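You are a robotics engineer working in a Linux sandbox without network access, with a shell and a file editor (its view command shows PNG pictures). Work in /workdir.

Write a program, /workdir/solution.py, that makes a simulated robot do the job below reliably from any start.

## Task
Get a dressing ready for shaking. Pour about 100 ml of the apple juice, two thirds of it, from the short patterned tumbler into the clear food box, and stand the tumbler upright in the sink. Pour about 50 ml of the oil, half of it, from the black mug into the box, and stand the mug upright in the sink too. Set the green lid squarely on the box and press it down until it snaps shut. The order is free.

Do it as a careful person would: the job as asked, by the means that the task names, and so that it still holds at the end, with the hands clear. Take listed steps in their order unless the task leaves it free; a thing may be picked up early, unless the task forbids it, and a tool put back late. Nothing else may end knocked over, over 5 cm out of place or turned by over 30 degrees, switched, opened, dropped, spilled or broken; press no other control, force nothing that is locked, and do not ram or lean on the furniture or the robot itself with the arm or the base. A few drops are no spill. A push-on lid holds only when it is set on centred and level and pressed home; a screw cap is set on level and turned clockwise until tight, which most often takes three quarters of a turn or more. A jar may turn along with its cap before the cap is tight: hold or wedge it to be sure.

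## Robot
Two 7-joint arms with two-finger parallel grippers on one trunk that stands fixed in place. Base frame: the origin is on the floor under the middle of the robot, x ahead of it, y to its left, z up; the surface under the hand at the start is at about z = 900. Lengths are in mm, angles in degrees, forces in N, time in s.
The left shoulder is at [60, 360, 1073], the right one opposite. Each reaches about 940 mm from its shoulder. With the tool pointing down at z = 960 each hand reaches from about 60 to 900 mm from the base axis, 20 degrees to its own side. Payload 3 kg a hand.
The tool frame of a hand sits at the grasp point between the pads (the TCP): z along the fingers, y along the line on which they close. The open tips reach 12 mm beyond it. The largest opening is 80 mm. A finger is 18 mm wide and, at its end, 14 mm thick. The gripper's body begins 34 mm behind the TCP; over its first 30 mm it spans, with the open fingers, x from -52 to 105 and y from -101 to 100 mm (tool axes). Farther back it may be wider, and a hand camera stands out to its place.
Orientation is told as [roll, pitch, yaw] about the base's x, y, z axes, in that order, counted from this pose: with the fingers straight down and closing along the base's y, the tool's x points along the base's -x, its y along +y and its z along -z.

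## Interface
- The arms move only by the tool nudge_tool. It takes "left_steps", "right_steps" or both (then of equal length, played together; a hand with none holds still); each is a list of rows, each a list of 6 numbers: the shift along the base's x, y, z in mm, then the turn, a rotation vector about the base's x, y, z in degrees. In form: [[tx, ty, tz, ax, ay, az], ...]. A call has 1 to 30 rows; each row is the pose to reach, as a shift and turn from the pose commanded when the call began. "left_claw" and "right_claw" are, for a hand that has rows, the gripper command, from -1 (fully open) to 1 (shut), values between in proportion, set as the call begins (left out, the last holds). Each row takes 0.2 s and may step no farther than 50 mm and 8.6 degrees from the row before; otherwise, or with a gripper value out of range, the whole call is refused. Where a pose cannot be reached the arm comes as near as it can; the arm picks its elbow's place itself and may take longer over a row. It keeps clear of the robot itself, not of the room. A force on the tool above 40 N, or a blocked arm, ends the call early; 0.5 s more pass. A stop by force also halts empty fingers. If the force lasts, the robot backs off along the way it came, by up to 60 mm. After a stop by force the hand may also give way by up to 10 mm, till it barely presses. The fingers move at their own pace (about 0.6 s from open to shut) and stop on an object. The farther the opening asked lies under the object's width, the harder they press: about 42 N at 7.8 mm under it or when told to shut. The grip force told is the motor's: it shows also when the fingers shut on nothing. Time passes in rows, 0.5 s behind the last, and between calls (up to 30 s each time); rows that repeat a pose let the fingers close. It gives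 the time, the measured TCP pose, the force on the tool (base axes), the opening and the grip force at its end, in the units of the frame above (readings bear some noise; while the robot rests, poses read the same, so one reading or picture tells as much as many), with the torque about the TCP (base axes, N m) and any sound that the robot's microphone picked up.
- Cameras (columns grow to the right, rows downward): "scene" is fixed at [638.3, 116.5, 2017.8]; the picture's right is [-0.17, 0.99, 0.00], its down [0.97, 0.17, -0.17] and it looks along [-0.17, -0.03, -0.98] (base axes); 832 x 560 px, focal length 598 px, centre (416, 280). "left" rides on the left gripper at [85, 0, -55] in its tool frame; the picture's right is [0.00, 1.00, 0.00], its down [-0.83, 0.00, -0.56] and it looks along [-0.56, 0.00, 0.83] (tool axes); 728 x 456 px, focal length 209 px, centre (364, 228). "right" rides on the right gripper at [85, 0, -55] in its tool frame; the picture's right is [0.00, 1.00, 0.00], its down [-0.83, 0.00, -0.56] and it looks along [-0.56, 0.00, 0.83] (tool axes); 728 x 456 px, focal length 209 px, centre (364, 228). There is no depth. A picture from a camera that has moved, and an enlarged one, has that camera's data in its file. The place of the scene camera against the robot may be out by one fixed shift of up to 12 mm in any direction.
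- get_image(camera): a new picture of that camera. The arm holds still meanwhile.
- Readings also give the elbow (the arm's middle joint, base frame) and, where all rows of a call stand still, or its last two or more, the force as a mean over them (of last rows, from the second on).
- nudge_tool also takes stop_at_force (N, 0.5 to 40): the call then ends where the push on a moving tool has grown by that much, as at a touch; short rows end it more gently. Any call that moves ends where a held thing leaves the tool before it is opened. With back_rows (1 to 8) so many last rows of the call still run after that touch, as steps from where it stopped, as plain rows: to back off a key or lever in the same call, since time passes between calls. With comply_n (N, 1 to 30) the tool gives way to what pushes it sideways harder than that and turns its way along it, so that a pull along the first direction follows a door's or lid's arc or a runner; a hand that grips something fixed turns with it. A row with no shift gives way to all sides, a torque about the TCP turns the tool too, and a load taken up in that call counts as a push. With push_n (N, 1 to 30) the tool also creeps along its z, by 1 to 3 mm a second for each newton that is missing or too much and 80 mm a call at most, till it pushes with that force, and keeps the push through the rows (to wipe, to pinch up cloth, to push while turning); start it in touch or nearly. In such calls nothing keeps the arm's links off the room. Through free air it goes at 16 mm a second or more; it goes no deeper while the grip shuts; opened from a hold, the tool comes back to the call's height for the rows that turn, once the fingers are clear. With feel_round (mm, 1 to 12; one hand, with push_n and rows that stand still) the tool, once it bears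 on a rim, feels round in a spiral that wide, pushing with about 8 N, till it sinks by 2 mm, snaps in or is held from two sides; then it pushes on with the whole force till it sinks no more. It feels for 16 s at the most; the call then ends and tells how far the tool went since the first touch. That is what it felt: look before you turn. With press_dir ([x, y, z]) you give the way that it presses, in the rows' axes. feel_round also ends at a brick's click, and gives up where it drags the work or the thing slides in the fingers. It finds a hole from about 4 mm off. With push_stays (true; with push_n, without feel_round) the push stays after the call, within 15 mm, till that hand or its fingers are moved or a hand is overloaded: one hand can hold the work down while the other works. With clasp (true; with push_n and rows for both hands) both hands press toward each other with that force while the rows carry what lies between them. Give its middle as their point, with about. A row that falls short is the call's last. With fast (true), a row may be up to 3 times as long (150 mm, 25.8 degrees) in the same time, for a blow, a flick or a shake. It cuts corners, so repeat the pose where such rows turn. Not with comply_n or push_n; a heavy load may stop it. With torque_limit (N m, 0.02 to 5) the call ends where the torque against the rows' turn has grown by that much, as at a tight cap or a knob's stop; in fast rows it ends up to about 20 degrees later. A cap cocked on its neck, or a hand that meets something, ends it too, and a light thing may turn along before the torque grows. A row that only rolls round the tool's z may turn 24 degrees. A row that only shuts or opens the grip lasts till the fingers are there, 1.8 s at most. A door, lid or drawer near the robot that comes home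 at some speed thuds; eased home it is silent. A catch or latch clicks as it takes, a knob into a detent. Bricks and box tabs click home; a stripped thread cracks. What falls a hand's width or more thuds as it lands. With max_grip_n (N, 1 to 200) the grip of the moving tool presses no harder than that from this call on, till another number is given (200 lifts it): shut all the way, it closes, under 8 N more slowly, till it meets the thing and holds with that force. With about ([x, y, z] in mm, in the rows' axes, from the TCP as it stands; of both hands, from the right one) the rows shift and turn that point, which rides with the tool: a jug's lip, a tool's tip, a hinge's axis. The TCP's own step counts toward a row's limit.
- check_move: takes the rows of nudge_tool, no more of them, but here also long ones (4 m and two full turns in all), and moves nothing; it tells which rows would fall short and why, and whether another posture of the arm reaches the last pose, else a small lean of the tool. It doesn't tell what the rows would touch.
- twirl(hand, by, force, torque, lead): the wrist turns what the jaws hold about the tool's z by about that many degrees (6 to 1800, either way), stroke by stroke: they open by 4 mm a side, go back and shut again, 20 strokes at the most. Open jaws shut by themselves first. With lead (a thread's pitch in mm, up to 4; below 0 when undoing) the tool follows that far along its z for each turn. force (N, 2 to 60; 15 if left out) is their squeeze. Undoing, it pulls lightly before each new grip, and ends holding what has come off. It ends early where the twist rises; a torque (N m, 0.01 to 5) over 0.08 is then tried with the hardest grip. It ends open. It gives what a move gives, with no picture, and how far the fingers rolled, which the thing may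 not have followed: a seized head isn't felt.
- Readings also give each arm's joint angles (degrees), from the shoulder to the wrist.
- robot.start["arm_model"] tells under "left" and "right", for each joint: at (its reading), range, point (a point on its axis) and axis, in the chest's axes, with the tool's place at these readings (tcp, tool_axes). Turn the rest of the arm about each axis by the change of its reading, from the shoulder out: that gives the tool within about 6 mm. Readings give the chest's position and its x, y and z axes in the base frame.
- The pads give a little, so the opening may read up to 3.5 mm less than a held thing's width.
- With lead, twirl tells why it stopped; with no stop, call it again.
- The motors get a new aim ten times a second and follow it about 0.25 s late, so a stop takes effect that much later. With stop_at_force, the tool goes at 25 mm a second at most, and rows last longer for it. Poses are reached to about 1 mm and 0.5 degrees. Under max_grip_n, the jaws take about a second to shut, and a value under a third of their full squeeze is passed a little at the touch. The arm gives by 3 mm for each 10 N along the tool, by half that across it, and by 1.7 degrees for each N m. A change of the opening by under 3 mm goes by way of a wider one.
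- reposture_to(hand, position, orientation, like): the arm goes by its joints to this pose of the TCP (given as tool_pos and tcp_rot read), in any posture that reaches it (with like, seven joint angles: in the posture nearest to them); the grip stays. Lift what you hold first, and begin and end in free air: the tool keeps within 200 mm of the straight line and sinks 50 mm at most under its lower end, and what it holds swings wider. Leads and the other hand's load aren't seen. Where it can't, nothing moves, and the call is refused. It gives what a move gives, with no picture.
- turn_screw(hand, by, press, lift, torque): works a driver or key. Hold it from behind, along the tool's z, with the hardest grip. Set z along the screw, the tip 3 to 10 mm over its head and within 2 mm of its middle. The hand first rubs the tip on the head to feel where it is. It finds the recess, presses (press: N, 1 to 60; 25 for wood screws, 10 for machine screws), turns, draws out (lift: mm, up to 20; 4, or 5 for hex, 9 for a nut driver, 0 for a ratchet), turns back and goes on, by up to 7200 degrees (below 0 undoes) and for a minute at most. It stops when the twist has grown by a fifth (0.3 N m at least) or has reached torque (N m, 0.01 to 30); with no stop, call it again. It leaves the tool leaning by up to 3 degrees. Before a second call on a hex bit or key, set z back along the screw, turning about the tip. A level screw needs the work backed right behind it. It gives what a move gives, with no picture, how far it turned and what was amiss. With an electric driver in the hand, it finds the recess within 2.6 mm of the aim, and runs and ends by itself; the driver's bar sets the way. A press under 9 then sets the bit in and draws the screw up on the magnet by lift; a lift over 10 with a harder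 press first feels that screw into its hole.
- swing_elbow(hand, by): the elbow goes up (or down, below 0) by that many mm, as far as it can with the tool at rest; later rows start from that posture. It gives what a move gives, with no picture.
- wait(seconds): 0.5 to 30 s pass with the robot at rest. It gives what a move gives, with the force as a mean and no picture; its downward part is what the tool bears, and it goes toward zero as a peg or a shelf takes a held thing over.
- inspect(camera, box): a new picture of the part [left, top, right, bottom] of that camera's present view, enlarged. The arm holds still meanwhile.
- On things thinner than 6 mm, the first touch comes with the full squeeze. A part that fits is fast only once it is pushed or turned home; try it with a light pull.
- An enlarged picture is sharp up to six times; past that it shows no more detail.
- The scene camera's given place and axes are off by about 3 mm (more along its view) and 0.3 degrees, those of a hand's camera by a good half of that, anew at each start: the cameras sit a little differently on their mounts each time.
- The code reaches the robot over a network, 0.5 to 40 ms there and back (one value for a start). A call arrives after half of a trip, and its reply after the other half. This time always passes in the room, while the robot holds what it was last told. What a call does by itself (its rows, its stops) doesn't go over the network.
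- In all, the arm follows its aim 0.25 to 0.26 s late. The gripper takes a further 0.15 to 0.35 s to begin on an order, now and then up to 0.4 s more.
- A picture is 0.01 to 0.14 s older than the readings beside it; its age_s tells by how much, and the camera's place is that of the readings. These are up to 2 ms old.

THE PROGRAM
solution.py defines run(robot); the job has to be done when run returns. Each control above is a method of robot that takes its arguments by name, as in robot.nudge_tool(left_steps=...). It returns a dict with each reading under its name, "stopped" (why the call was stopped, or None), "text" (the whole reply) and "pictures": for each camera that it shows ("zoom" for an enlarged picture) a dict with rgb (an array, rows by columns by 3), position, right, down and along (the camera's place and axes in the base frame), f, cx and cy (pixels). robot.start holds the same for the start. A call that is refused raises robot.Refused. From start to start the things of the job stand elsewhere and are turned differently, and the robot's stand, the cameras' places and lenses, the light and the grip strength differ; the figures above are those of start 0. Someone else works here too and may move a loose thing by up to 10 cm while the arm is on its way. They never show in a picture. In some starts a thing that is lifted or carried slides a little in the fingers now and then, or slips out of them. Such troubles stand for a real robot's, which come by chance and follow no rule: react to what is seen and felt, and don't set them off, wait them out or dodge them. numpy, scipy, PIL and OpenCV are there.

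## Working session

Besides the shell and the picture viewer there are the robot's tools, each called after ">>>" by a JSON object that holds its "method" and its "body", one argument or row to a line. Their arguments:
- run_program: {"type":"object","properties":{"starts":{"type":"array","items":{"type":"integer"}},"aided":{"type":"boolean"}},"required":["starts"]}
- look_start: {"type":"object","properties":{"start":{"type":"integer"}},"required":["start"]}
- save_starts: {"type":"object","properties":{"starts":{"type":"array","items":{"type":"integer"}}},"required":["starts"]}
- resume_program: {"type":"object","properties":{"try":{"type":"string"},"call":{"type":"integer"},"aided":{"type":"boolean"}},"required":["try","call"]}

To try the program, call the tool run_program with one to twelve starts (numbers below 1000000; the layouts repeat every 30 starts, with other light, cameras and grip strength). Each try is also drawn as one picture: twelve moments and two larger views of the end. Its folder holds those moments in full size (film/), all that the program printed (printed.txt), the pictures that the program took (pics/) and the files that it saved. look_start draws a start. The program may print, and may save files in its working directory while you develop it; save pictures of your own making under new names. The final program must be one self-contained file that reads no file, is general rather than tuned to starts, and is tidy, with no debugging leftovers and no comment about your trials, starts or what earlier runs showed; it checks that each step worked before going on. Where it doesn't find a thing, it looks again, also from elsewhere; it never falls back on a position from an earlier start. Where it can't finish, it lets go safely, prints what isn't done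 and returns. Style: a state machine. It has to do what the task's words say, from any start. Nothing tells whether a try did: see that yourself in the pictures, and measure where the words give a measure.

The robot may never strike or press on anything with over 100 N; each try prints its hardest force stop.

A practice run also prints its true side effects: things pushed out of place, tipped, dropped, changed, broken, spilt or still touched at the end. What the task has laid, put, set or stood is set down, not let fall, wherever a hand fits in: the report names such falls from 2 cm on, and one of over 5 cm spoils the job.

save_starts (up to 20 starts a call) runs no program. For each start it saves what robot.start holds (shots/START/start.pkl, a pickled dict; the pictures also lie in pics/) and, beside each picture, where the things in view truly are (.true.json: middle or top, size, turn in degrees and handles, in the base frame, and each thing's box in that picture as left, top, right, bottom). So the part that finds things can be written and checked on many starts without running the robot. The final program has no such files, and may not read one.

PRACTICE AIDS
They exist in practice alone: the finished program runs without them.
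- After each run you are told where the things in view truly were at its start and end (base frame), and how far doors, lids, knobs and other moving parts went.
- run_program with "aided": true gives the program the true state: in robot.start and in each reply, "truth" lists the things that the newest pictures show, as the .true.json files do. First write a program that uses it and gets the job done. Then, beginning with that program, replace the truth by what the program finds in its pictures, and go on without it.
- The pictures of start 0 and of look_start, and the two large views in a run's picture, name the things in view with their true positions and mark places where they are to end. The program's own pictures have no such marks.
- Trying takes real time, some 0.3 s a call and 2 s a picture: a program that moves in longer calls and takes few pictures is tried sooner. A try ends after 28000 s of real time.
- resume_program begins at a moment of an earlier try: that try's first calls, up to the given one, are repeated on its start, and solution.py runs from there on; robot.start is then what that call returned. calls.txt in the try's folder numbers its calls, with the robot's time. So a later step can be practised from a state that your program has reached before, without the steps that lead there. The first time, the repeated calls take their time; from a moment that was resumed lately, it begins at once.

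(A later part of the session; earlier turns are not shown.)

```bash
cd /workdir; cat src/c_plan.py
```

```text
# ---------------------------------------------------------------------------------- planning

# What each kind of thing fills: (shift along, half length, half width, corner radius, height).
SOLIDS = {
    "tumbler": [(0, 42, 42, 42, 94)],
    "mug": [(0, 41, 41, 41, 83), (55, 20, 8, 5, 78)],
    "box": [(0, 81, 45, 26, 61)],
    "lid": [(0, 88, 50, 30, 27)],
    "bottle": [(0, 30, 30, 30, 115), (0, 25, 25, 25, 134), (0, 19, 19, 19, 160), (0, 15, 15, 15, 208)],
    "glass": [(0, 43, 43, 43, 130)],
    "drainer": [(0, 170, 145, 20, 78)],
    "sink": [(185, 100, 200, 10, 380), (350, 120, 1200, 10, 400)],  # its tap, and the things along the wall
}

# The robot's own shoulders and mast: (x, y, radius, top).
COLUMNS = {"left": (60, 360, 90, 1200), "right": (60, -360, 90, 1200), "mast": (0, 0, 50, 2000)}

# Spheres [x, y, z, radius] that cover the gripper and wrist, in the tool frame.
HAND_SPHERES = np.array(
    [(0, y, z, 21) for y in np.linspace(-82, 82, 9) for z in (-54, -82)]
    + [(0, y, -105, 32) for y in (-60, -30, 0, 30, 60)]
    + [(0, y, z, 11) for y in (-20, 20) for z in (2, -22)]
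    + [(-36, 0, -62, 20), (91, 8, -66, 20), (91, -8, -66, 20), (58, 0, -86, 15)]
    + [(0, 0, z, 46) for z in (-140, -175, -210, -245)], float)


class Room:
    """The things found so far, and how near a set of spheres comes to them."""

    def __init__(self):
        self.places = {}

    def clearance(self, spheres, ignore=()):
        """ignore names what is meant to be touched; the counter then only counts as a little lower."""
        points, z = spheres[..., :3], spheres[..., 2]
        nearest = z - COUNTER + (15 if "counter" in ignore else 0)
        if "sink" in self.places:
            inside = np.maximum(-self.places["sink"].gap(points, (165, 205), 50), 0)
            nearest = np.where(inside > 0, np.hypot(inside, np.maximum(nearest, 0)), nearest)
        for place, half, corner, top in self.solids(ignore):
            side, above = place.gap(points, half, corner), z - top
            outside = np.hypot(np.maximum(side, 0), np.maximum(above, 0))
            nearest = np.minimum(nearest, outside + np.minimum(np.maximum(side, above), 0))
        return (nearest - spheres[..., 3]).min(-1)

    def solids(self, ignore):
        for name, (x, y, radius, top) in COLUMNS.items():
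            if name not in ignore:
                yield Place(np.array([x, y])), (radius, radius), radius, top
        for name, place in self.places.items():
            if name not in ignore:
                foot = COUNTER if name == "sink" else self.foot(place)
                for along, length, width, corner, height in SOLIDS[name.split()[0]]:
                    yield Place(place.point(along)[:2], place.yaw), (length, width), corner, foot + height

    def foot(self, place):
        """The height of what a thing at this place stands on."""
        sunk = "sink" in self.places and self.places["sink"].gap(place.xy, (165, 205), 50) < 0
        return SINK_FLOOR if sunk else COUNTER

    def behind_edge(self, xy):
        """How far a spot lies behind the counter's front edge."""
        sink = self.places.get("sink")
        return (xy - sink.xy) @ heading(sink.yaw)[:2] + 385 if sink else np.inf

    def off_fixtures(self, xy):
        """How far a spot lies from the sink and the drainer."""
        return min((self.places[name].gap(xy, half, 50)
                    for name, half in (("sink", (190, 230)), ("drainer", (160, 135))) if name in self.places),
                   default=np.inf)

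    def on_open_counter(self, xy):
        return self.behind_edge(xy) > 0 and self.off_fixtures(xy) > 0


class Kinematics:
    """Predicts the postures that an arm takes along paths, for many paths at once."""

    def __init__(self, model, chest):
        self.rest = np.radians(model["at"])
        self.limits = np.radians(model["range"])
        self.points = np.array(model["point"]) + chest
        self.axes = np.array(model["axis"]) / np.linalg.norm(model["axis"], axis=1)[:, None]
        self.tcp = np.array(model["tcp"]) + chest
        self.tool = np.array(model["tool_axes"]).T
        self.cross = np.array([np.cross(np.eye(3), axis) for axis in self.axes])

    def forward(self, joints):
        change = (joints - self.rest)[..., None, None]
        steps = np.eye(3) + np.sin(change) * self.cross + (1 - np.cos(change)) * (self.cross @ self.cross)
        rotation, shift = np.tile(np.eye(3), (len(joints), 1, 1)), 0.0
        points, axes = [], []
        for k in range(7):
            points.append(rotation @ self.points[k] + shift)
            axes.append(rotation @ self.axes[k])
            rotation = rotation @ steps[:, k]
            shift = points[k] - rotation @ self.points[k]
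        return rotation @ self.tcp + shift, rotation @ self.tool, np.stack(points, 1), np.stack(axes, 1)

    def step(self, joints, position, tool_axes):
        """The least joint motion to a pose: new joints, their ease in degrees, forearm spheres."""
        for _ in range(3):
            tcp, tool, points, axes = self.forward(joints)
            jacobian = np.concatenate([np.cross(axes, tcp[:, None] - points) / 1000, axes], 2)
            error = np.c_[(position - tcp) / 1000, np.radians(turn_between(tool, tool_axes))]
            square = jacobian.transpose(0, 2, 1) @ jacobian
            move = jacobian @ np.linalg.solve(square + 1e-4 * np.eye(6), error[..., None])
            joints = joints + np.clip(move[..., 0], -0.4, 0.4)
        to_limit = np.degrees(np.minimum(joints - self.limits[:, 0], self.limits[:, 1] - joints)).min(1)
        to_singular = 400 * np.sqrt(np.maximum(np.linalg.eigvalsh(square)[:, 0], 0)) - 8
        ease = np.minimum(to_limit, to_singular) - 1000 * np.linalg.norm(error, axis=1)
        wrist, side = points[:, 5], axes[:, 5]
        inward = -np.sign(self.points[0, 1]) * side
        centres = [wrist + (points[:, 3] - wrist) * part for part in (0, 0.3, 0.6, 1)]
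        centres += [wrist + 65 * inward, wrist + 55 * inward - 100 * axes[:, 4] * np.sign(
            np.sum(axes[:, 4] * (wrist - points[:, 3]), 1))[:, None]]
        centres = np.stack(centres, 1)
        return joints, ease, np.concatenate([centres, np.full(centres.shape[:2] + (1,), 60.0)], 2)


def rate_paths(arm, room, paths, load=None, ignore=(), joints=None, steps=8):
    """Clearance and ease of each leg of each path (a list of poses), and the joints at its end.

    load holds spheres in the tool frame for what the hand carries, one set for each path.
    """
    paths = np.asarray(paths, float)
    count = len(paths)
    body = np.tile(HAND_SPHERES, (count, 1, 1))
    if load is not None:
        body = np.concatenate([body, np.broadcast_to(load, (count,) + np.shape(load)[-2:])], 1)
    joints = np.broadcast_to(arm.joints if joints is None else joints, (count, 7))
    clearance, ease = np.full((2, count, paths.shape[1] - 1), np.inf)
    for leg in range(paths.shape[1] - 1):
        for part in np.arange(1, steps + 1) / steps:
            poses = paths[:, leg] + part * (paths[:, leg + 1] - paths[:, leg])
            axes = axes_of(poses)
            joints, easy, forearm = arm.kinematics.step(joints, poses[:, :3], axes)
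            spheres = body.copy()
            spheres[..., :3] = body[..., :3] @ axes.transpose(0, 2, 1) + poses[:, None, :3]
            clear = room.clearance(np.concatenate([spheres, forearm], 1), (*ignore, arm.name))
            clearance[:, leg] = np.minimum(clearance[:, leg], clear)
            ease[:, leg] = np.minimum(ease[:, leg], easy)
    return clearance, ease, joints


def merit(clearance, ease, wanted=25.0):
    """About 0 for a roomy path that is easy to follow; below -3 where it touches or jams."""
    tight = np.maximum(1 - clearance / wanted, 0) ** 2
    hard = np.maximum(1 - ease / 25.0, 0) ** 2
    return -3 * (tight.max(-1) + hard.max(-1)) - 0.2 * (tight.mean(-1) + hard.mean(-1))


def passable(clearance, ease):
    """Whether a route can be taken. Its first leg leads straight up from where the hand already is."""
    return clearance[1:].min() > 2 and ease[1:].min() > -3


def routes(start, end, lift=0.0):
    """Ways from one pose to another: up, across (straight or bowed toward the robot) and down."""
    ways = []
    for z in (1025, 1065, 1110, 1160, 1215):
        first, last = at_height(start, max(z, start[2] + lift)), at_height(end, max(z, end[2]))
        for bow in (0, 110):
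            middle = shifted((first + last) / 2, (-bow, 0, 0))
            ways.append([start, first, middle, last, end])
    return np.array(ways)


def length_of(paths):
    legs = np.diff(paths, axis=-2)
    return (np.linalg.norm(legs[..., :3], axis=-1) + 2 * np.linalg.norm(legs[..., 3:], axis=-1)).sum(-1)


@dataclass
class Hold:
    """A pinch on a cup's rim, told for the upright cup from the middle of the rim."""
    cup: Cup
    side: float  # bearing of the pinch
    tcp: np.ndarray
    axes: np.ndarray
    handle: float

    @classmethod
    def pinch(cls, cup, place, side, sense, lean):
        out = heading(side)
        closing = sense * out
        axes = np.c_[np.cross(closing, -UP), closing, -UP]
        axes = turn(np.cross(UP, out) * cup.taper) @ axes @ turn([0, lean, 0])
        depth = min(cup.depth, 29 - 0.35 * lean)  # a leaning gripper comes nearer to the rim
        wall = cup.radius - 2 - depth * np.tan(np.radians(cup.taper))
        return cls(cup, side, wall * out - depth * UP, axes, place.yaw)

    def spheres(self):
        cup = self.cup
        foot = cup.radius - cup.height * np.tan(np.radians(cup.taper))
        spheres = [beads(circle(foot - 6, 12), 6 - cup.height, 6), beads(circle(cup.radius - 8, 12), -8, 9),
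                   [(0, 0, -cup.height / 2, cup.radius - 2)]]
        if cup is MUG:
            spheres.append([np.r_[heading(self.handle) * 60 - z * UP, 15] for z in (22, 52)])
        spheres = np.vstack(spheres)
        spheres[:, :3] = (spheres[:, :3] - self.tcp) @ self.axes
        return spheres

    def standing(self, arm, xy, foot, spin=0.0):
        """The pose of the tool when the cup stands at xy."""
        rotation = turn(spin * UP)
        return arm.pose_for(np.r_[xy, foot + self.cup.height] + rotation @ self.tcp, rotation @ self.axes)

    def righted(self, pose):
        """The pose turned so that the cup is upright."""
        spin = pose_of(pose[:3], axes_of(pose) @ self.axes.T @ FINGERS_DOWN, 0)[3]
        return pose_of(pose[:3], turn(spin * UP) @ self.axes, pose[3])

    def viewing(self, arm, xy, z, spin):
        """A pose at height z, with the cup upright, from which the camera sees a box at xy beside the cup."""
        axes = turn(spin * UP) @ self.axes
        camera, sight = axes @ CAMERA, axes @ [-0.12, 0.2 * np.sign(self.tcp @ self.axes[:, 1]), 1]
        way = (BOX_TOP - z - camera[2]) / sight[2]
        return arm.pose_for(np.r_[xy, BOX_TOP] - camera - way * sight, axes)


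@dataclass
class Pour:
    """Tipping a held cup along the box, so that all that runs down its wall lands in the box too."""
    hold: Hold
    box: Place
    toward: float  # bearing of the stream
    lip_aside: float  # of the lip from the point opposite the pinch

    READY, STEEPEST = 25.0, 78.0

    @property
    def spin(self):
        return self.toward - (self.hold.side + 180 + self.lip_aside)

    def poses(self, arm, tilts):
        cup, toward = self.hold.cup, heading(self.toward)
        from_lip = turn(self.spin * UP) @ self.hold.tcp - cup.radius * toward
        poses = []
        for tilt in (self.READY, *tilts):
            tip = turn(np.cross(UP, toward) * tilt)
            height = BOX_TOP + 26 + cup.height * np.cos(np.radians(min(tilt + cup.taper, 76)))
            position = self.box.point(z=height) + 28 * toward + tip @ from_lip
            axes = tip @ turn(self.spin * UP) @ self.hold.axes
            poses.append(pose_of(position, axes, poses[-1][3]) if poses else arm.pose_for(position, axes))
        return np.array(poses[1:])


def pour_options(hold, box):
    options = []
    for toward in box.yaw + np.array([0, 180, -18, 18, 162, 198]):
        for aside in (-45, 45):
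            if hold.cup is not MUG or abs(wrap(hold.side + 180 + aside - hold.handle)) >= 70:
                options.append(Pour(hold, box, toward, aside))
    return options


def pour_cost(pour, failed=()):
    """Tipping askew to the box counts against a pour, and more so a like one having failed."""
    alike = [other for other in failed
             if other.lip_aside == pour.lip_aside and abs(wrap(other.toward - pour.toward)) < 30]
    return abs(wrap(pour.toward - pour.box.yaw, 180)) / 60 + 1.5 * len(alike)


def plan_pinch(arm, room, cup):
    """The pinch that is clear of the neighbours and lets the arm pour afterwards."""
    place, box = room.places[cup.name], room.places["box"]
    sides = place.yaw + np.array([-110, -90, -70, -55, 55, 70, 90, 110]) if cup is MUG else np.arange(0, 360, 5)
    holds = [Hold.pinch(cup, place, side, sense, lean)
             for side in sides for sense in (-1, 1) for lean in (0, 9, 17)]
    grips = np.array([hold.standing(arm, place.xy, room.foot(place)) for hold in holds])
    paths = [[at_height(arm.pose, 1150), at_height(grip, 1150), grip] for grip in grips]
    clearance, ease, joints = rate_paths(arm, room, paths, ignore=[cup.name], steps=12)
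    scores = merit(clearance[:, 1:], ease[:, 1:], 18.0) - 0.002 * np.abs(grips[:, 5])
    scores -= [0.15 * (cup.depth + hold.tcp[2]) for hold in holds]  # a deep pinch holds best
    best = [k for k in np.argsort(-scores) if clearance[k, 1:].min() > 1 and ease[k, 1:].min() > 0][:16]
    if not best:
        raise Trouble(f"no room to take the {cup.name}")
    cases = [(k, pour) for k in best for pour in pour_options(holds[k], box)]
    paths = []
    for k, pour in cases:
        tipping = pour.poses(arm, (Pour.READY, 50, Pour.STEEPEST))
        paths.append([grips[k], at_height(grips[k], 1120), at_height(tipping[0], 1120), *tipping])
    index = [k for k, _ in cases]
    clearance, ease, _ = rate_paths(arm, room, paths, np.array([holds[k].spheres() for k in index]),
                                    [cup.name], joints[index])
    totals = 1.5 * scores[index] + merit(clearance[:, 2:], ease[:, 2:], 18.0)
    totals -= [pour_cost(pour) for _, pour in cases]
    choice = index[np.argmax(totals)]
    log("pinch", cup.name, holds[choice].side, grips[choice], scores[choice], scores.max(), totals.max())  # DEV
    return holds[choice]


def plan_pour(arm, room, hold, failed):
    """The best way to tip the held cup over the box, and the route there."""
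    cases, paths = [], []
    for pour in pour_options(hold, room.places["box"]):
        tipping = pour.poses(arm, (Pour.READY, 50, Pour.STEEPEST))
        for route in routes(arm.pose, tipping[0]):
            cases.append(pour)
            paths.append([*route, *tipping[1:]])
    paths = np.array(paths)
    clearance, ease, _ = rate_paths(arm, room, paths, hold.spheres(), [hold.cup.name], steps=10)
< truncated lines 304-370 >
...5)
        return arm.pose_for(position, turn(box.yaw * UP) @ self.held.axes.T)

    def laying(self, arm, box, held):
        """The pose that lays the lid on the rim a little off, its skirt outside at the near corner."""
        tool = Place(box.point(5.3, 4.0 * self.side)[:2], box.yaw).frame(LID_ON_RIM) @ held.inverse()
        return arm.pose_for(tool.origin, tool.axes)


def lid_pinches(lid):
    """A lid that leans may also be pinched with the hand nearer to upright, which takes less room."""
    rolls = (4, 13, 22) if abs(lid.tilt - 90) < 70 else (4,)
    return [LidPinch(side, sense, roll) for side in (1, -1) for sense in (1, -1) for roll in rolls]


@dataclass
class Turnover:
    """Righting a lid that lies upside down.

    The right hand offers it by the skirt; the left one pinches a corner top and bottom, and rolls it over.
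    """
    pinch: LidPinch
    end: int  # of the lid, at which the offered corner lies
    passed: bool = False  # to the left hand

    PRESS = 0.5
    OUT, SLOPE = 100.0, 20.0  # bearing of the offered corner, and by how much it points up
    MEETING = np.array([430.0, -230.0, 1085.0, OUT - 90, SLOPE - 90, 0.0])  # the left hand's pose on it

    @property
    def side(self):
        """The side of the right tool's y to which the lid stands out."""
        return -self.pinch.side * self.pinch.sense

    @property
    def held(self):
        """The lid's frame in the right tool's frame."""
        return Frame(np.array([0, 47.3 * self.side, 10.0]), np.eye(3))

    def spheres(self):
        return lid_spheres(self.held)

    def taking(self, arm, lid):
        return self.pinch.taking(arm, lid @ Frame(6.5 * UP, turn([180, 0, 0])))

    def offering(self, arm):
        tip = turn(self.SLOPE * heading(self.OUT - 90))
        axes = tip @ turn((self.OUT - (90 - 35 * self.end) * self.side) * UP) @ FINGERS_DOWN
        bend = self.held.points([-55.6 * self.end, 18.8 * self.side, 0])
        return arm.pose_for(self.MEETING[:3] - 21 * tip @ heading(self.OUT) - axes @ bend, axes)

    def in_left_hand(self, right):
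        """The lid's frame in the left tool's frame."""
        return Frame.of(self.MEETING).inverse() @ Frame.of(self.offering(right)) @ self.held

    def laying(self, arm, xy):
        """Poses of the left hand at which the righted lid slopes down to the counter near xy."""
        return [arm.pose_for(np.r_[xy + shift, COUNTER + 89] - 55 * heading(toward),
                             axes_of([0, 0, 0, toward - 90, 56, 0]))
                for toward in range(-150, -29, 20) for shift in ((0, 0), (40, 0), (0, -60), (-60, 0))]


def nudge_poses(arm, box, end, side, near_yaw):
    """Where shut fingers begin and end a push on that corner of the lid, toward the middle."""
    diagonal = box.yaw + bearing((end, side))
    corner = box.point(76.2 * end, 40.2 * side, BOX_TOP + 7)
    poses = [arm.pose_for(corner, turn(yaw * UP) @ FINGERS_DOWN) for yaw in (diagonal, diagonal + 180)]
    pose = min(poses, key=lambda pose: abs(pose[3] - near_yaw))
    return shifted(pose, 22 * heading(diagonal)), shifted(pose, -4 * heading(diagonal))


def best_taking(scores, paths, clearance, ease, pinches, lid, box):
    """The number of the best path whose first three legs, which take the lid, are passable; else None.

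    A square pinch holds best, and a lid that rests on the box bears a touch best toward the box's middle.
    """
    scores = scores - [0.04 * pinch.roll for pinch in pinches]
    if lid.origin[2] > COUNTER + 25:
        scores -= np.linalg.norm(paths[:, 2, :2] - box.xy, axis=1) / 40
    log("taking", [(p.side, p.sense, p.roll, round(c[1:3].min()), round(x, 1)) for p, c, x in zip(pinches, clearance, scores)][::2])  # DEV
    return next((k for k in np.argsort(-scores) if passable(clearance[k, :3], ease[k, :3])), None)


def plan_lid(arm, room, pinches, lid=None):
    """The pinch and the way round that leave the hand most room; no pinch if the lying lid offers none."""
    box = room.places["box"]
    cases = [(pinch, Place(box.xy, box.yaw + more)) for pinch in pinches for more in (0, 180)]
    paths = []
    for pinch, end in cases:
        start = pinch.taking(arm, lid) if lid else arm.pose
        laying = pinch.laying(arm, end, pinch.held)
        nudging = nudge_poses(arm, end, 1, pinch.side, laying[3])[0]
        high = [at_height(pose, BOX_TOP + 85) for pose in (start, laying, nudging)]
        paths.append([arm.pose, drawn_back(start, 100), start, high[0],
                      pinch.viewing(arm, end), high[1], laying, high[2], nudging])
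    paths = np.array(paths)
    clearance, ease, _ = rate_paths(arm, room, paths, ignore=["lid", "box", "counter"])
    clearance[:, :3] = rate_paths(arm, room, paths[:, :4], ignore=["lid", "counter"])[0]
    scores = merit(clearance, ease, 30.0) - length_of(paths) / 4000
    for k, (pinch, _) in enumerate(cases):  # the lid belongs over open counter, not over the floor or the drainer
        held_at = (Frame.of(paths[k, 4]) @ pinch.held).origin[:2]
        scores[k] += min(room.behind_edge(held_at) - 110, 0) / 15 + min(room.off_fixtures(held_at) - 60, 0) / 25
    k = best_taking(scores, paths, clearance, ease, [case[0] for case in cases], lid, box) if lid else scores.argmax()
    log("lidplan", k is not None and (cases[k], clearance[k], ease[k]))  # DEV
    return (None, box) if k is None else cases[k]


def plan_turnover(arm, room, lid):
    """The pinch on the skirt from which the way to the left hand is shortest; None if there is no room."""
    cases = [Turnover(pinch, end) for pinch in lid_pinches(lid) for end in (1, -1)]
    paths = []
    for turnover in cases:
        start = turnover.taking(arm, lid)
        paths.append([arm.pose, drawn_back(start, 100), start, at_height(start, 1025), turnover.offering(arm)])
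    paths = np.array(paths)
    clearance, ease, _ = rate_paths(arm, room, paths, ignore=["lid", "counter"])
    scores = merit(clearance[:, 1:], ease[:, 1:], 15.0) - length_of(paths[:, 3:]) / 300
    k = best_taking(scores, paths, clearance, ease, [case.pinch for case in cases], lid, room.places["box"])
    log("turnplan", k is not None and (cases[k], clearance[k], ease[k], paths[k, 2:]))  # DEV
    return None if k is None else cases[k]


def plan_slide(arm, room, lid, home):
    """Where shut fingers bear on a lid that lies hemmed in, and the shift that frees it. home is a free spot."""

    def freedom(shift):
        stops = [Place(lid.origin[:2] + part * shift[:2], lid.place.yaw) for part in (0.3, 0.6, 1)]
        gaps = [room.clearance(lid_spheres(stop.frame(COUNTER + 45)), ["lid", "counter"]) for stop in stops]
        end = stops[-1].xy
        safe = room.on_open_counter(end) and room.behind_edge(end) > 90
        return sum(gaps) - 0.2 * distance(end, home) if safe else -np.inf

    shift = max((110 * heading(toward) for toward in range(0, 360, 15)), key=freedom)
    starts = np.array([arm.pose_for(lid.points([along, 0, 0]) + 16.5 * UP, turn(yaw * UP) @ FINGERS_DOWN)
                       for along in (-45, 0, 45) for yaw in range(0, 360, 15)])
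    paths = [[arm.pose, shifted(start, 100 * UP), start, shifted(start, shift)] for start in starts]
    clearance, ease, _ = rate_paths(arm, room, paths, ignore=["lid", "counter"])
    k = np.argmax(merit(clearance[:, 1:], ease[:, 1:], 15.0) + (starts[:, :3] - lid.origin) @ shift / 5000)
    log("slideplan", shift, starts[k], clearance[k], ease[k])  # DEV
    if freedom(shift) == -np.inf or not passable(clearance[k], ease[k]):
        raise Trouble("no room to slide the lid out")
    return starts[k], shift


# ------------------------------------------------------------------------------------ motion

UNDER_CAMERA = [182, 60, 546, 288]  # the part of the picture to enlarge when looking straight down


class Arm:
    """One arm: keeps track of its commanded pose and moves it smoothly."""

    def __init__(self, robot, name):
        self.robot, self.name = robot, name
        self.kinematics = Kinematics(robot.start["arm_model"][name], np.array(robot.start["chest position"]))
        self.side = 1 if name == "left" else -1
        self.reply = robot.start
        self.heard_snap = False
        self.pose = self.measured()

    def read(self, key):
        return np.array(self.reply[f"{self.name}_{key}"], float)

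    @property
    def joints(self):
        return np.radians(self.read("joint angles"))

    @property  # DEV
    def width(self):  # DEV
        return float(self.read("grip_width"))  # DEV
    def holds(self, least, most):
        """Whether the fingers squeeze something of a thickness in this range."""
        return least < self.read("grip_width") < most and self.read("grip_force") > 5

    def pose_for(self, position, axes):
        """The pose, with its yaw wound so that the last joint stays in its range."""
        return pose_of(position, axes, bearing(position - self.kinematics.points[0]) - 45 * self.side)

    def measured(self, near_yaw=None):
        axes = Rotation.from_euler("xyz", self.read("tcp_rot"), degrees=True).as_matrix() @ FINGERS_DOWN
        if near_yaw is None:
            return self.pose_for(self.read("tool_pos"), axes)
        return pose_of(self.read("tool_pos"), axes, near_yaw)

    def play(self, poses, opening=None, **options):
        """Runs poses as rows. Returns why the robot stopped early, or None."""
        for first in range(0, len(poses), 30):
            chunk = np.array(poses[first:first + 30])
            rows = np.c_[chunk[:, :3] - self.pose[:3], turn_between(axes_of(self.pose), axes_of(chunk))]
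            arguments = {f"{self.name}_steps": rows.tolist(), **options}
            if opening is not None:
                arguments[f"{self.name}_claw"] = 1 - opening / 40
            self.reply = self.robot.nudge_tool(**arguments)
            self.heard_snap |= "snap" in self.reply["text"]
            self.pose = chunk[-1]
            reached = self.measured(self.pose[3])
            astray = np.linalg.norm(reached[:3] - self.pose[:3]) > 6 or np.abs(reached - self.pose)[3:].max() > 3
            stopped = self.reply["stopped"]
            if not stopped and (astray or "out of reach" in self.reply["text"]):
                stopped = "fell short"
            note(self, stopped)  # DEV
            if stopped:
                self.pose = reached
                return stopped
        return None

    def rows_to(self, goals, speed, spin):
        """Rows through the goals, setting off and arriving gently. Speeds are per second."""
        keys = np.vstack([self.pose, goals])
        legs = np.diff(keys, axis=0)
        times = np.maximum(np.linalg.norm(legs[:, :3], axis=1) / speed,
                           (np.abs(legs[:, 3]) + np.linalg.norm(legs[:, 4:], axis=1)) / spin)
        clock = np.r_[0, np.cumsum(times + 1e-6)]
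        count = int(np.ceil(clock[-1] / 0.2)) + 2
        pace = np.minimum(np.minimum(np.arange(1, count + 1), np.arange(count, 0, -1)) / 3, 1)
        moments = np.cumsum(pace) / pace.sum() * clock[-1]
        return np.stack([np.interp(moments, clock, column) for column in keys.T], 1)

    def move(self, goals, speed=230.0, spin=40.0, opening=None):
        rows = self.rows_to(goals, speed, spin)
        calls = int(np.ceil(len(rows) / 26))
        for stage in np.array_split(rows, calls):
            stopped = self.play(rows if calls == 1 else self.rows_to(stage, speed, spin), opening)
            if stopped:
                raise Trouble(f"the {self.name} hand stopped on its way: {stopped}")

    def feel(self, goal, force, speed=25.0):
        """Goes slowly toward the goal. Returns whether it touched something on the way."""
        stopped = self.play(self.rows_to([goal], speed, 10.0), stop_at_force=force)
        if stopped and "force" not in stopped:
            raise Trouble(f"the {self.name} hand stopped on its way: {stopped}")
        return stopped is not None

    def open_fingers(self, opening):
        self.play([self.pose] * 5, opening)

    def shut_fingers(self, softly=False):
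        """softly keeps a finger from striking a thing that cannot give way: the full squeeze comes after the touch."""
        for options in [{"max_grip_n": 14}, {"max_grip_n": 200}] if softly else [{}]:
            stopped = self.play([self.pose] * 5, 0, **options)
            if stopped:
                raise Trouble(f"the {self.name} fingers stopped while shutting: {stopped}")

    def weigh(self, seconds):
        """The grams that the hand bears."""
        self.reply = self.robot.wait(seconds=seconds)
        return -self.read("mean force")[2] * GRAMS_PER_N

    def rise(self, z):
        """Goes straight up to that height, or as far as the arm reaches."""
        self.play(self.rows_to([at_height(self.pose, max(z, self.pose[2]))], 100.0, 10.0))

    def reach(self, room, goals, load=None, ignore=(), then=None, short=0.0, low=False, **options):
        """Moves by the roomiest route to the handiest of the goals, if there is one. Returns whether.

        then is a pose that is to follow; short is how far above the goal to stop; low favours low routes.
        """
        ways = np.concatenate([routes(self.pose, goal) for goal in goals])
        clearance, ease, _ = rate_paths(self, room, ways, load, ignore)
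        lengths = length_of(ways) + (16 * ways[:, 1, 2] if low else 0)
        if then is not None:
            lengths += 3 * length_of(np.stack(np.broadcast_arrays(ways[:, -1], then), 1))
        best = np.argmax(merit(clearance[:, 1:], ease, 30.0) - lengths / 4000)
        log("travel", ways[best, -1], clearance[best], ease[best], ways[best, 1, 2])  # DEV
        if not passable(clearance[best], ease[best]):
            return False
        self.move([*ways[best, 1:-1], shifted(ways[best, -1], short * UP)], **options)
        return True

    def travel(self, room, goal, load=None, ignore=(), **options):
        if not self.reach(room, [goal], load, ignore, **options):
            raise Trouble(f"no clear way for the {self.name} hand")

    def unwind(self, position):
        """Goes by the joints to that spot, fingers down, in the posture that the arm began in."""
        self.reply = self.robot.reposture_to(hand=self.name, position=position, orientation=[0, 0, 0],
                                             like=list(self.robot.start[f"{self.name}_joint angles"]))
        self.pose = self.measured()

    def camera_over(self, point):
        """Poses at which the camera stands at the point and looks nearly straight down."""
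        turns = [axes_of([0, 0, 0, yaw, 0, 20]) for yaw in range(0, 360, 30)]
        return [self.pose_for(point - axes @ CAMERA, axes) for axes in turns]

    def picture(self, zoomed=False):
        if zoomed:
            reply = self.robot.inspect(camera=self.name, box=UNDER_CAMERA)
        else:
            reply = self.robot.get_image(camera=self.name)
        keep(self, reply)  # DEV
        return View(reply["pictures"]["zoom" if zoomed else self.name])
```

```bash
cd /workdir; for s in 14 15; do echo "######## $s"; awk '/STAGED/{f=1} f' runs/060_start$s/log.txt | grep -v "^travel\|^taking" | cut -c1-170; cat runs/060_start$s/printed.txt | head -12; done
```

```text
######## 14
STAGED DROP at [ 349.8 -125.4 1046.    -0.5    0.2   -0. ]
== recover_lid 43.1
== take_lid 47.7
   seen 10 lid [356.8 -53.4] 9.52 score 5.45 914.04 err (array([-2.2, -1.4,  0.5]), 3)
lidplan ((LidPinch(side=1, sense=1, roll=4), Place(xy=array([ 327. , -174.2]), yaw=np.float64(-5.773159728050814e-15))), array([ 87.4,  28.3,  37.8,  97.1, 124.1,  89.2, 
again [0.9 0.  1.4]
met True -0.28
lid touch -0.28
lid width 11.0 25.3 [ 0.1 -0.6  5.7] LidPinch(side=1, sense=1, roll=4)
== lay_lid 66.6
lidplan ((LidPinch(side=1, sense=1, roll=4), Place(xy=array([ 327. , -174.2]), yaw=np.float64(-5.773159728050814e-15))), array([ 61.1,  50.1,  59.2,  97.7, 123.9,  89.2, 
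  NOTE t 68.6 [] stopped in row 7 (right hand): the held thing left the tool; the commanded pose is now the [ 348.4  -59.  1029.8]
== recover_lid 68.6
== take_lid 73.4
   seen 14 lid [358.6 -33.1] 12.76 score 4.33 913.89 err (array([-1.4, -2.1, -0.2]), 3)
lidplan ((LidPinch(side=1, sense=1, roll=4), Place(xy=array([ 327. , -174.2]), yaw=np.float64(-5.773159728050814e-15))), array([ 85.4,  30. ,  44.6,  94.2, 125.1,  89.2, 
again [0.6 0.4 1.6]
met True -0.17
lid touch -0.17
lid width 11.5 24.7 [-1.6  0.2  4.7] LidPinch(side=1, sense=1, roll=4)
== lay_lid 90.6
lidplan ((LidPinch(side=1, sense=1, roll=4), Place(xy=array([ 327. , -174.2]), yaw=np.float64(-5.773159728050814e-15))), array([ 73.9,  61.4,  72.1,  94.4, 125. ,  89.2, 
   seen 16 box [ 328.2 -175.4] 0.0 score 0.52 900.0 err [-0.8 -1.4  0. ]
   seen 16 lid [ 352.8 -285.8] 0.35 score 0.84 1.5 err (array([-1.2, -1.8, -0.7]), 2)
STAGED DROP at [ 333.  -126.8 1036.5    0.1    0.7    1.2]
   LID-BOX 17 a -7.0 v -0.1 z 965.0 dyaw 0.0 tilt 4 lidyaw 179.0
   LID-BOX 18 a -7.0 v -0.1 z 965.0 dyaw 0.0 tilt 4 lidyaw 179.0
== recover_lid 97.8
== take_lid 103.0
   LID-BOX 19 a -7.0 v -0.1 z 965.0 dyaw 0.0 tilt 4 lidyaw 179.0
   LID-BOX 20 a -7.0 v -0.1 z 965.0 dyaw 0.0 tilt 4 lidyaw 179.0
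   seen 20 lid [ 334.2 -175.3] -0.72 score 3.68 963.78 err (array([-1.8, -1.3,  0.3]), 4)
== press_lid 106.3
pressed 14 982.8 False
pressed 21 982.8 False
pressed 28 982.7 False
   LID-BOX 21 a -6.0 v 0.9 z 965.0 dyaw 0.0 tilt 4 lidyaw 179.0
   LID-BOX 22 a -6.0 v 0.9 z 965.0 dyaw 0.0 tilt 4 lidyaw 179.0
== recover_lid 118.5
== take_lid 124.6
   LID-BOX 23 a -6.0 v -0.1 z 965.0 dyaw 0.0 tilt 4 lidyaw 179.0
   seen 23 lid [ 333.9 -175.9] -0.58 score 3.69 964.06 err (array([-1.1, -1.9,  0.4]), 4)
== press_lid 126.2
pressed 14 982.6 False
pressed 21 982.6 False
pressed 28 982.5 False
   LID-BOX 24 a -7.0 v -0.1 z 965.0 dyaw 0.0 tilt 4 lidyaw 179.0
   LID-BOX 25 a -7.0 v -0.1 z 965.0 dyaw 0.0 tilt 4 lidyaw 179.0
== recover_lid 138.0
== take_lid 144.1
   LID-BOX 26 a -6.0 v -1.1 z 965.0 dyaw 0.0 tilt 4 lidyaw 179.0
   seen 26 lid [ 334.  -173.4] -0.52 score 3.92 963.97 err (array([-1. , -1.4,  0.5]), 4)
== press_lid 145.7
pressed 14 982.9 False
pressed 21 982.9 False
pressed 28 982.8 False
   LID-BOX 27 a -7.0 v -0.1 z 965.0 dyaw 0.0 tilt 4 lidyaw 179.0
   LID-BOX 28 a -7.0 v -0.1 z 965.0 dyaw 0.0 tilt 4 lidyaw 179.0
== recover_lid 157.6
== take_lid 163.7
   moved food box [ 329. -172.  930.] -> [ 329. -166.  930.] -1.0 tilt 0
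   LID-BOX 29 a -6.0 v -0.1 z 965.0 dyaw 0.0 tilt 4 lidyaw 179.0
   seen 29 lid [ 334.1 -167.3] -1.05 score 3.71 964.19 err (array([-0.9, -1.3, -0. ]), 4)
lidplan ((LidPinch(side=1, sense=1, roll=4), Place(xy=array([ 328.2, -175.4]), yaw=np.float64(-5.773159728050814e-15))), array([107.8,   8.3,  16.4, 133.5, 125.1,  89.2, 
   LID-BOX 30 a -6.0 v -0.1 z 965.0 dyaw 0.0 tilt 4 lidyaw 179.0
again [ 0.6 -0.6  0.6]
met True -0.28
lid touch -0.28
lid width 11.2 25.4 [0.8 0.6 6.4] LidPinch(side=1, sense=1, roll=4)
== lay_lid 180.3
lidplan ((LidPinch(side=1, sense=1, roll=4), Place(xy=array([ 328.2, -175.4]), yaw=np.float64(-5.773159728050814e-15))), array([ 52.7,  40.2,  44.4, 133.4, 124.9,  89.2, 
   moved food box [ 329. -166.  930.] -> [ 328. -168.  930.] -1.0 tilt 0
   seen 31 box [ 326.1 -169.8] 0.0 score 0.51 900.0 err [-1.9 -1.8  1. ]
   seen 31 lid [ 353.5 -287.3] -0.66 score 0.85 0.59 err (array([-1.5, -2.3,  0.3]), 2)
lid set 0.54
   LID-BOX 32 a -4.9 v -5.1 z 968.0 dyaw 0.0 tilt 9 lidyaw 179.0
== seat_lid 191.8
pushed 0.0 False
   moved food box [ 328. -168.  930.] -> [ 323. -172.  930.] -2.0 tilt 0
   LID-BOX 33 a 0.0 v 0.0 z 961.0 dyaw 0.0 tilt 0 lidyaw 178.0
== press_lid 202.5
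  NOTE t 209.7 ['heard: snap'] stopped in row 22 (right hand): the force on the tool changed by as much as was asked; the [ 326.1 -169.3  976.3]
pressed 14 976.3 True
   LID-BOX 34 a 0.0 v 0.0 z 959.0 dyaw 0.0 tilt 0 lidyaw 178.0
== finish 211.2
lay_lid: the right hand stopped on its way: staged drop
lay_lid: the right hand stopped on its way: stopped in row 7 (right hand): the held thing left the tool; the commanded pose is now the measured one
lay_lid: the right hand stopped on its way: staged drop
press_lid: the lid does not snap
press_lid: the lid does not snap
press_lid: the lid does not snap
All done.
######## 15
STAGED DROP at [ 439.1 -186.6 1038.6   93.2    1.5   -0.9]
== recover_lid 41.7
== take_lid 46.4
   seen 9 lid [ 408.5 -187.3] 109.94 score 39.17 935.96 err (array([-0.5,  2.7, -0.1]), 40)
lidplan ((LidPinch(side=-1, sense=1, roll=22), Place(xy=array([ 483.4, -132.9]), yaw=np.float64(94.8))), array([102.2,   5.5,  14.6, 141.8,  73.6,  42.2,  43.7,  23.9]), 
again [ 0.7  0.8 -4.6]
met True 0.53
lid touch 0.53
lid width 13.4 23.9 [ 2.4 -1.  11.3] LidPinch(side=-1, sense=1, roll=22)
== lay_lid 69.5
lidplan ((LidPinch(side=-1, sense=1, roll=22), Place(xy=array([ 483.4, -132.9]), yaw=np.float64(94.8))), array([ 54.8,  42.5,  45.8, 141.8,  73.6,  42.2,  43.7,  23.9]), 
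   seen 11 box [ 481.9 -131.4] 95.4 score 0.54 900.0 err [-1.1  2.6 -0.6]
   seen 11 lid [ 372.8 -118. ] 95.08 score 0.38 3.66 err (array([-1.2,  3. ,  0.1]), 18)
lid set 14.15
   moved food box [ 483. -134.  930.] -> [ 479. -136.  930.] 95.0 tilt 0
   LID-BOX 12 a -7.7 v 15.7 z 967.0 dyaw 0.0 tilt 12 lidyaw -85.0
== seat_lid 79.5
pushed 0.0 False
   moved food box [ 479. -136.  930.] -> [ 475. -144.  930.] 98.0 tilt 0
   LID-BOX 13 a -0.3 v 12.2 z 965.0 dyaw 2.0 tilt 11 lidyaw -80.0
== press_lid 90.5
pressed 14 985.0 False
   LID-BOX 14 a -0.3 v 12.2 z 965.0 dyaw 2.0 tilt 11 lidyaw -80.0
   LID-BOX 15 a -0.3 v 12.2 z 965.0 dyaw 2.0 tilt 11 lidyaw -80.0
== recover_lid 97.0
== seat_lid 98.4
pushed 0.0 False
   moved food box [ 475. -144.  930.] -> [ 483. -132.  930.] 99.0 tilt 0
   LID-BOX 16 a -0.1 v 12.2 z 965.0 dyaw 2.0 tilt 11 lidyaw -79.0
== press_lid 108.5
pressed 14 985.9 False
   LID-BOX 17 a 0.2 v 14.1 z 968.0 dyaw 2.0 tilt 2 lidyaw -79.0
   LID-BOX 18 a 0.2 v 14.1 z 968.0 dyaw 2.0 tilt 2 lidyaw -79.0
== recover_lid 114.4
== seat_lid 115.9
pushed 0.0 False
   LID-BOX 19 a 0.2 v 14.1 z 965.0 dyaw 1.0 tilt 11 lidyaw -80.0
== press_lid 127.8
pressed 14 985.8 False
   LID-BOX 20 a 0.5 v 16.1 z 969.0 dyaw 1.0 tilt 0 lidyaw -80.0
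   LID-BOX 21 a 0.5 v 16.1 z 969.0 dyaw 1.0 tilt 0 lidyaw -80.0
== recover_lid 133.9
== seat_lid 135.3
pushed 0.0 False
   moved food box [ 484. -133.  930.] -> [ 476. -121.  930.] 96.0 tilt 0
   LID-BOX 22 a -1.0 v 9.2 z 965.0 dyaw 0.0 tilt 10 lidyaw -84.0
== press_lid 145.5
pressed 14 985.4 False
   LID-BOX 23 a -0.9 v 10.2 z 965.0 dyaw 0.0 tilt 10 lidyaw -84.0
   LID-BOX 24 a -0.9 v 10.2 z 965.0 dyaw 0.0 tilt 10 lidyaw -84.0
== recover_lid 151.7
== take_lid 157.0
   moved food box [ 476. -120.  930.] -> [ 470. -128.  930.] 96.0 tilt 0
   LID-BOX 25 a 0.7 v 7.0 z 965.0 dyaw 0.0 tilt 10 lidyaw -84.0
   LID-BOX 26 a 0.7 v 7.0 z 965.0 dyaw 0.0 tilt 10 lidyaw -84.0
   seen 26 lid [ 479.5 -127.9] 95.79 score 7.76 962.93 err (array([ 2.5,  0.1, -0.2]), 10)
lidplan ((LidPinch(side=1, sense=1, roll=4), Place(xy=array([ 481.9, -131.4]), yaw=np.float64(95.4))), array([109.8,  10. ,  17.6,  64.1,  71.8,  86.6,  93.6,  70. ]), ar
   LID-BOX 27 a 0.7 v 7.0 z 965.0 dyaw 0.0 tilt 10 lidyaw -84.0
again [-2.1  3.2 -1.4]
met True 2.28
lid touch 2.28
lid width 10.8 24.4 [ 0.1 -0.3  4.3] LidPinch(side=1, sense=1, roll=4)
== lay_lid 178.8
lidplan ((LidPinch(side=1, sense=1, roll=4), Place(xy=array([ 481.9, -131.4]), yaw=np.float64(95.4))), array([55.5, 43. , 46.5, 64.1, 71.8, 86.6, 93.6, 70. ]), array([35.
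STAGED DROP at [ 501.5 -113.7 1037.1   95.5    1.6   -0.1]
== recover_lid 181.3
== take_lid 186.0
   seen 31 lid [ 529.8 -151.4] 116.64 score 40.33 950.73 err (array([ 0.8,  2.6, -0.4]), 40)
lidplan ((LidPinch(side=1, sense=1, roll=13), Place(xy=array([ 481.9, -131.4]), yaw=np.float64(95.4))), array([78.1,  4.1, 11.8, 64.1, 71.8, 86.6, 93.6, 70. ]), array([59
again [-2.   0.8  0.5]
met True -0.06
lid touch -0.06
lid width 11.8 24.2 [ 0.6 -0.3  6. ] LidPinch(side=1, sense=1, roll=13)
== lay_lid 209.9
lidplan ((LidPinch(side=1, sense=1, roll=13), Place(xy=array([ 481.9, -131.4]), yaw=np.float64(95.4))), array([68.4, 57.6, 58.6, 64.1, 71.8, 86.6, 93.6, 70. ]), array([55
   moved food box [ 470. -128.  930.] -> [ 468. -124.  930.] 93.0 tilt 0
   seen 33 box [ 469.4 -121.6] 93.9 score 0.53 900.0 err [1.4 2.4 0.9]
   seen 33 lid [587.2 -93.6] 95.5 score 0.83 9.76 err (array([ 0.2,  3.4, -0.5]), 12)
lid set -2.47
   LID-BOX 34 a -4.2 v -3.8 z 969.0 dyaw 1.0 tilt 9 lidyaw -86.0
== seat_lid 223.2
pushed 0.0 False
   moved food box [ 468. -124.  930.] -> [ 470. -126.  930.] 93.0 tilt 0
   LID-BOX 35 a 0.0 v 0.0 z 961.0 dyaw 0.0 tilt 0 lidyaw -87.0
== press_lid 234.2
  NOTE t 241.8 ['heard: snap'] stopped in row 24 (right hand): the force on the tool changed by as much as was asked; the [ 469.2 -121.6  976.4]
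pressed 14 976.4 True
   LID-BOX 36 a 0.0 v 0.0 z 959.0 dyaw 0.0 tilt 0 lidyaw -87.0
== finish 243.3
lay_lid: the right hand stopped on its way: staged drop
press_lid: the lid still rides on the rim
press_lid: the lid still rides on the rim
press_lid: the lid still rides on the rim
press_lid: the lid still rides on the rim
lay_lid: the right hand stopped on its way: staged drop
All done.
```

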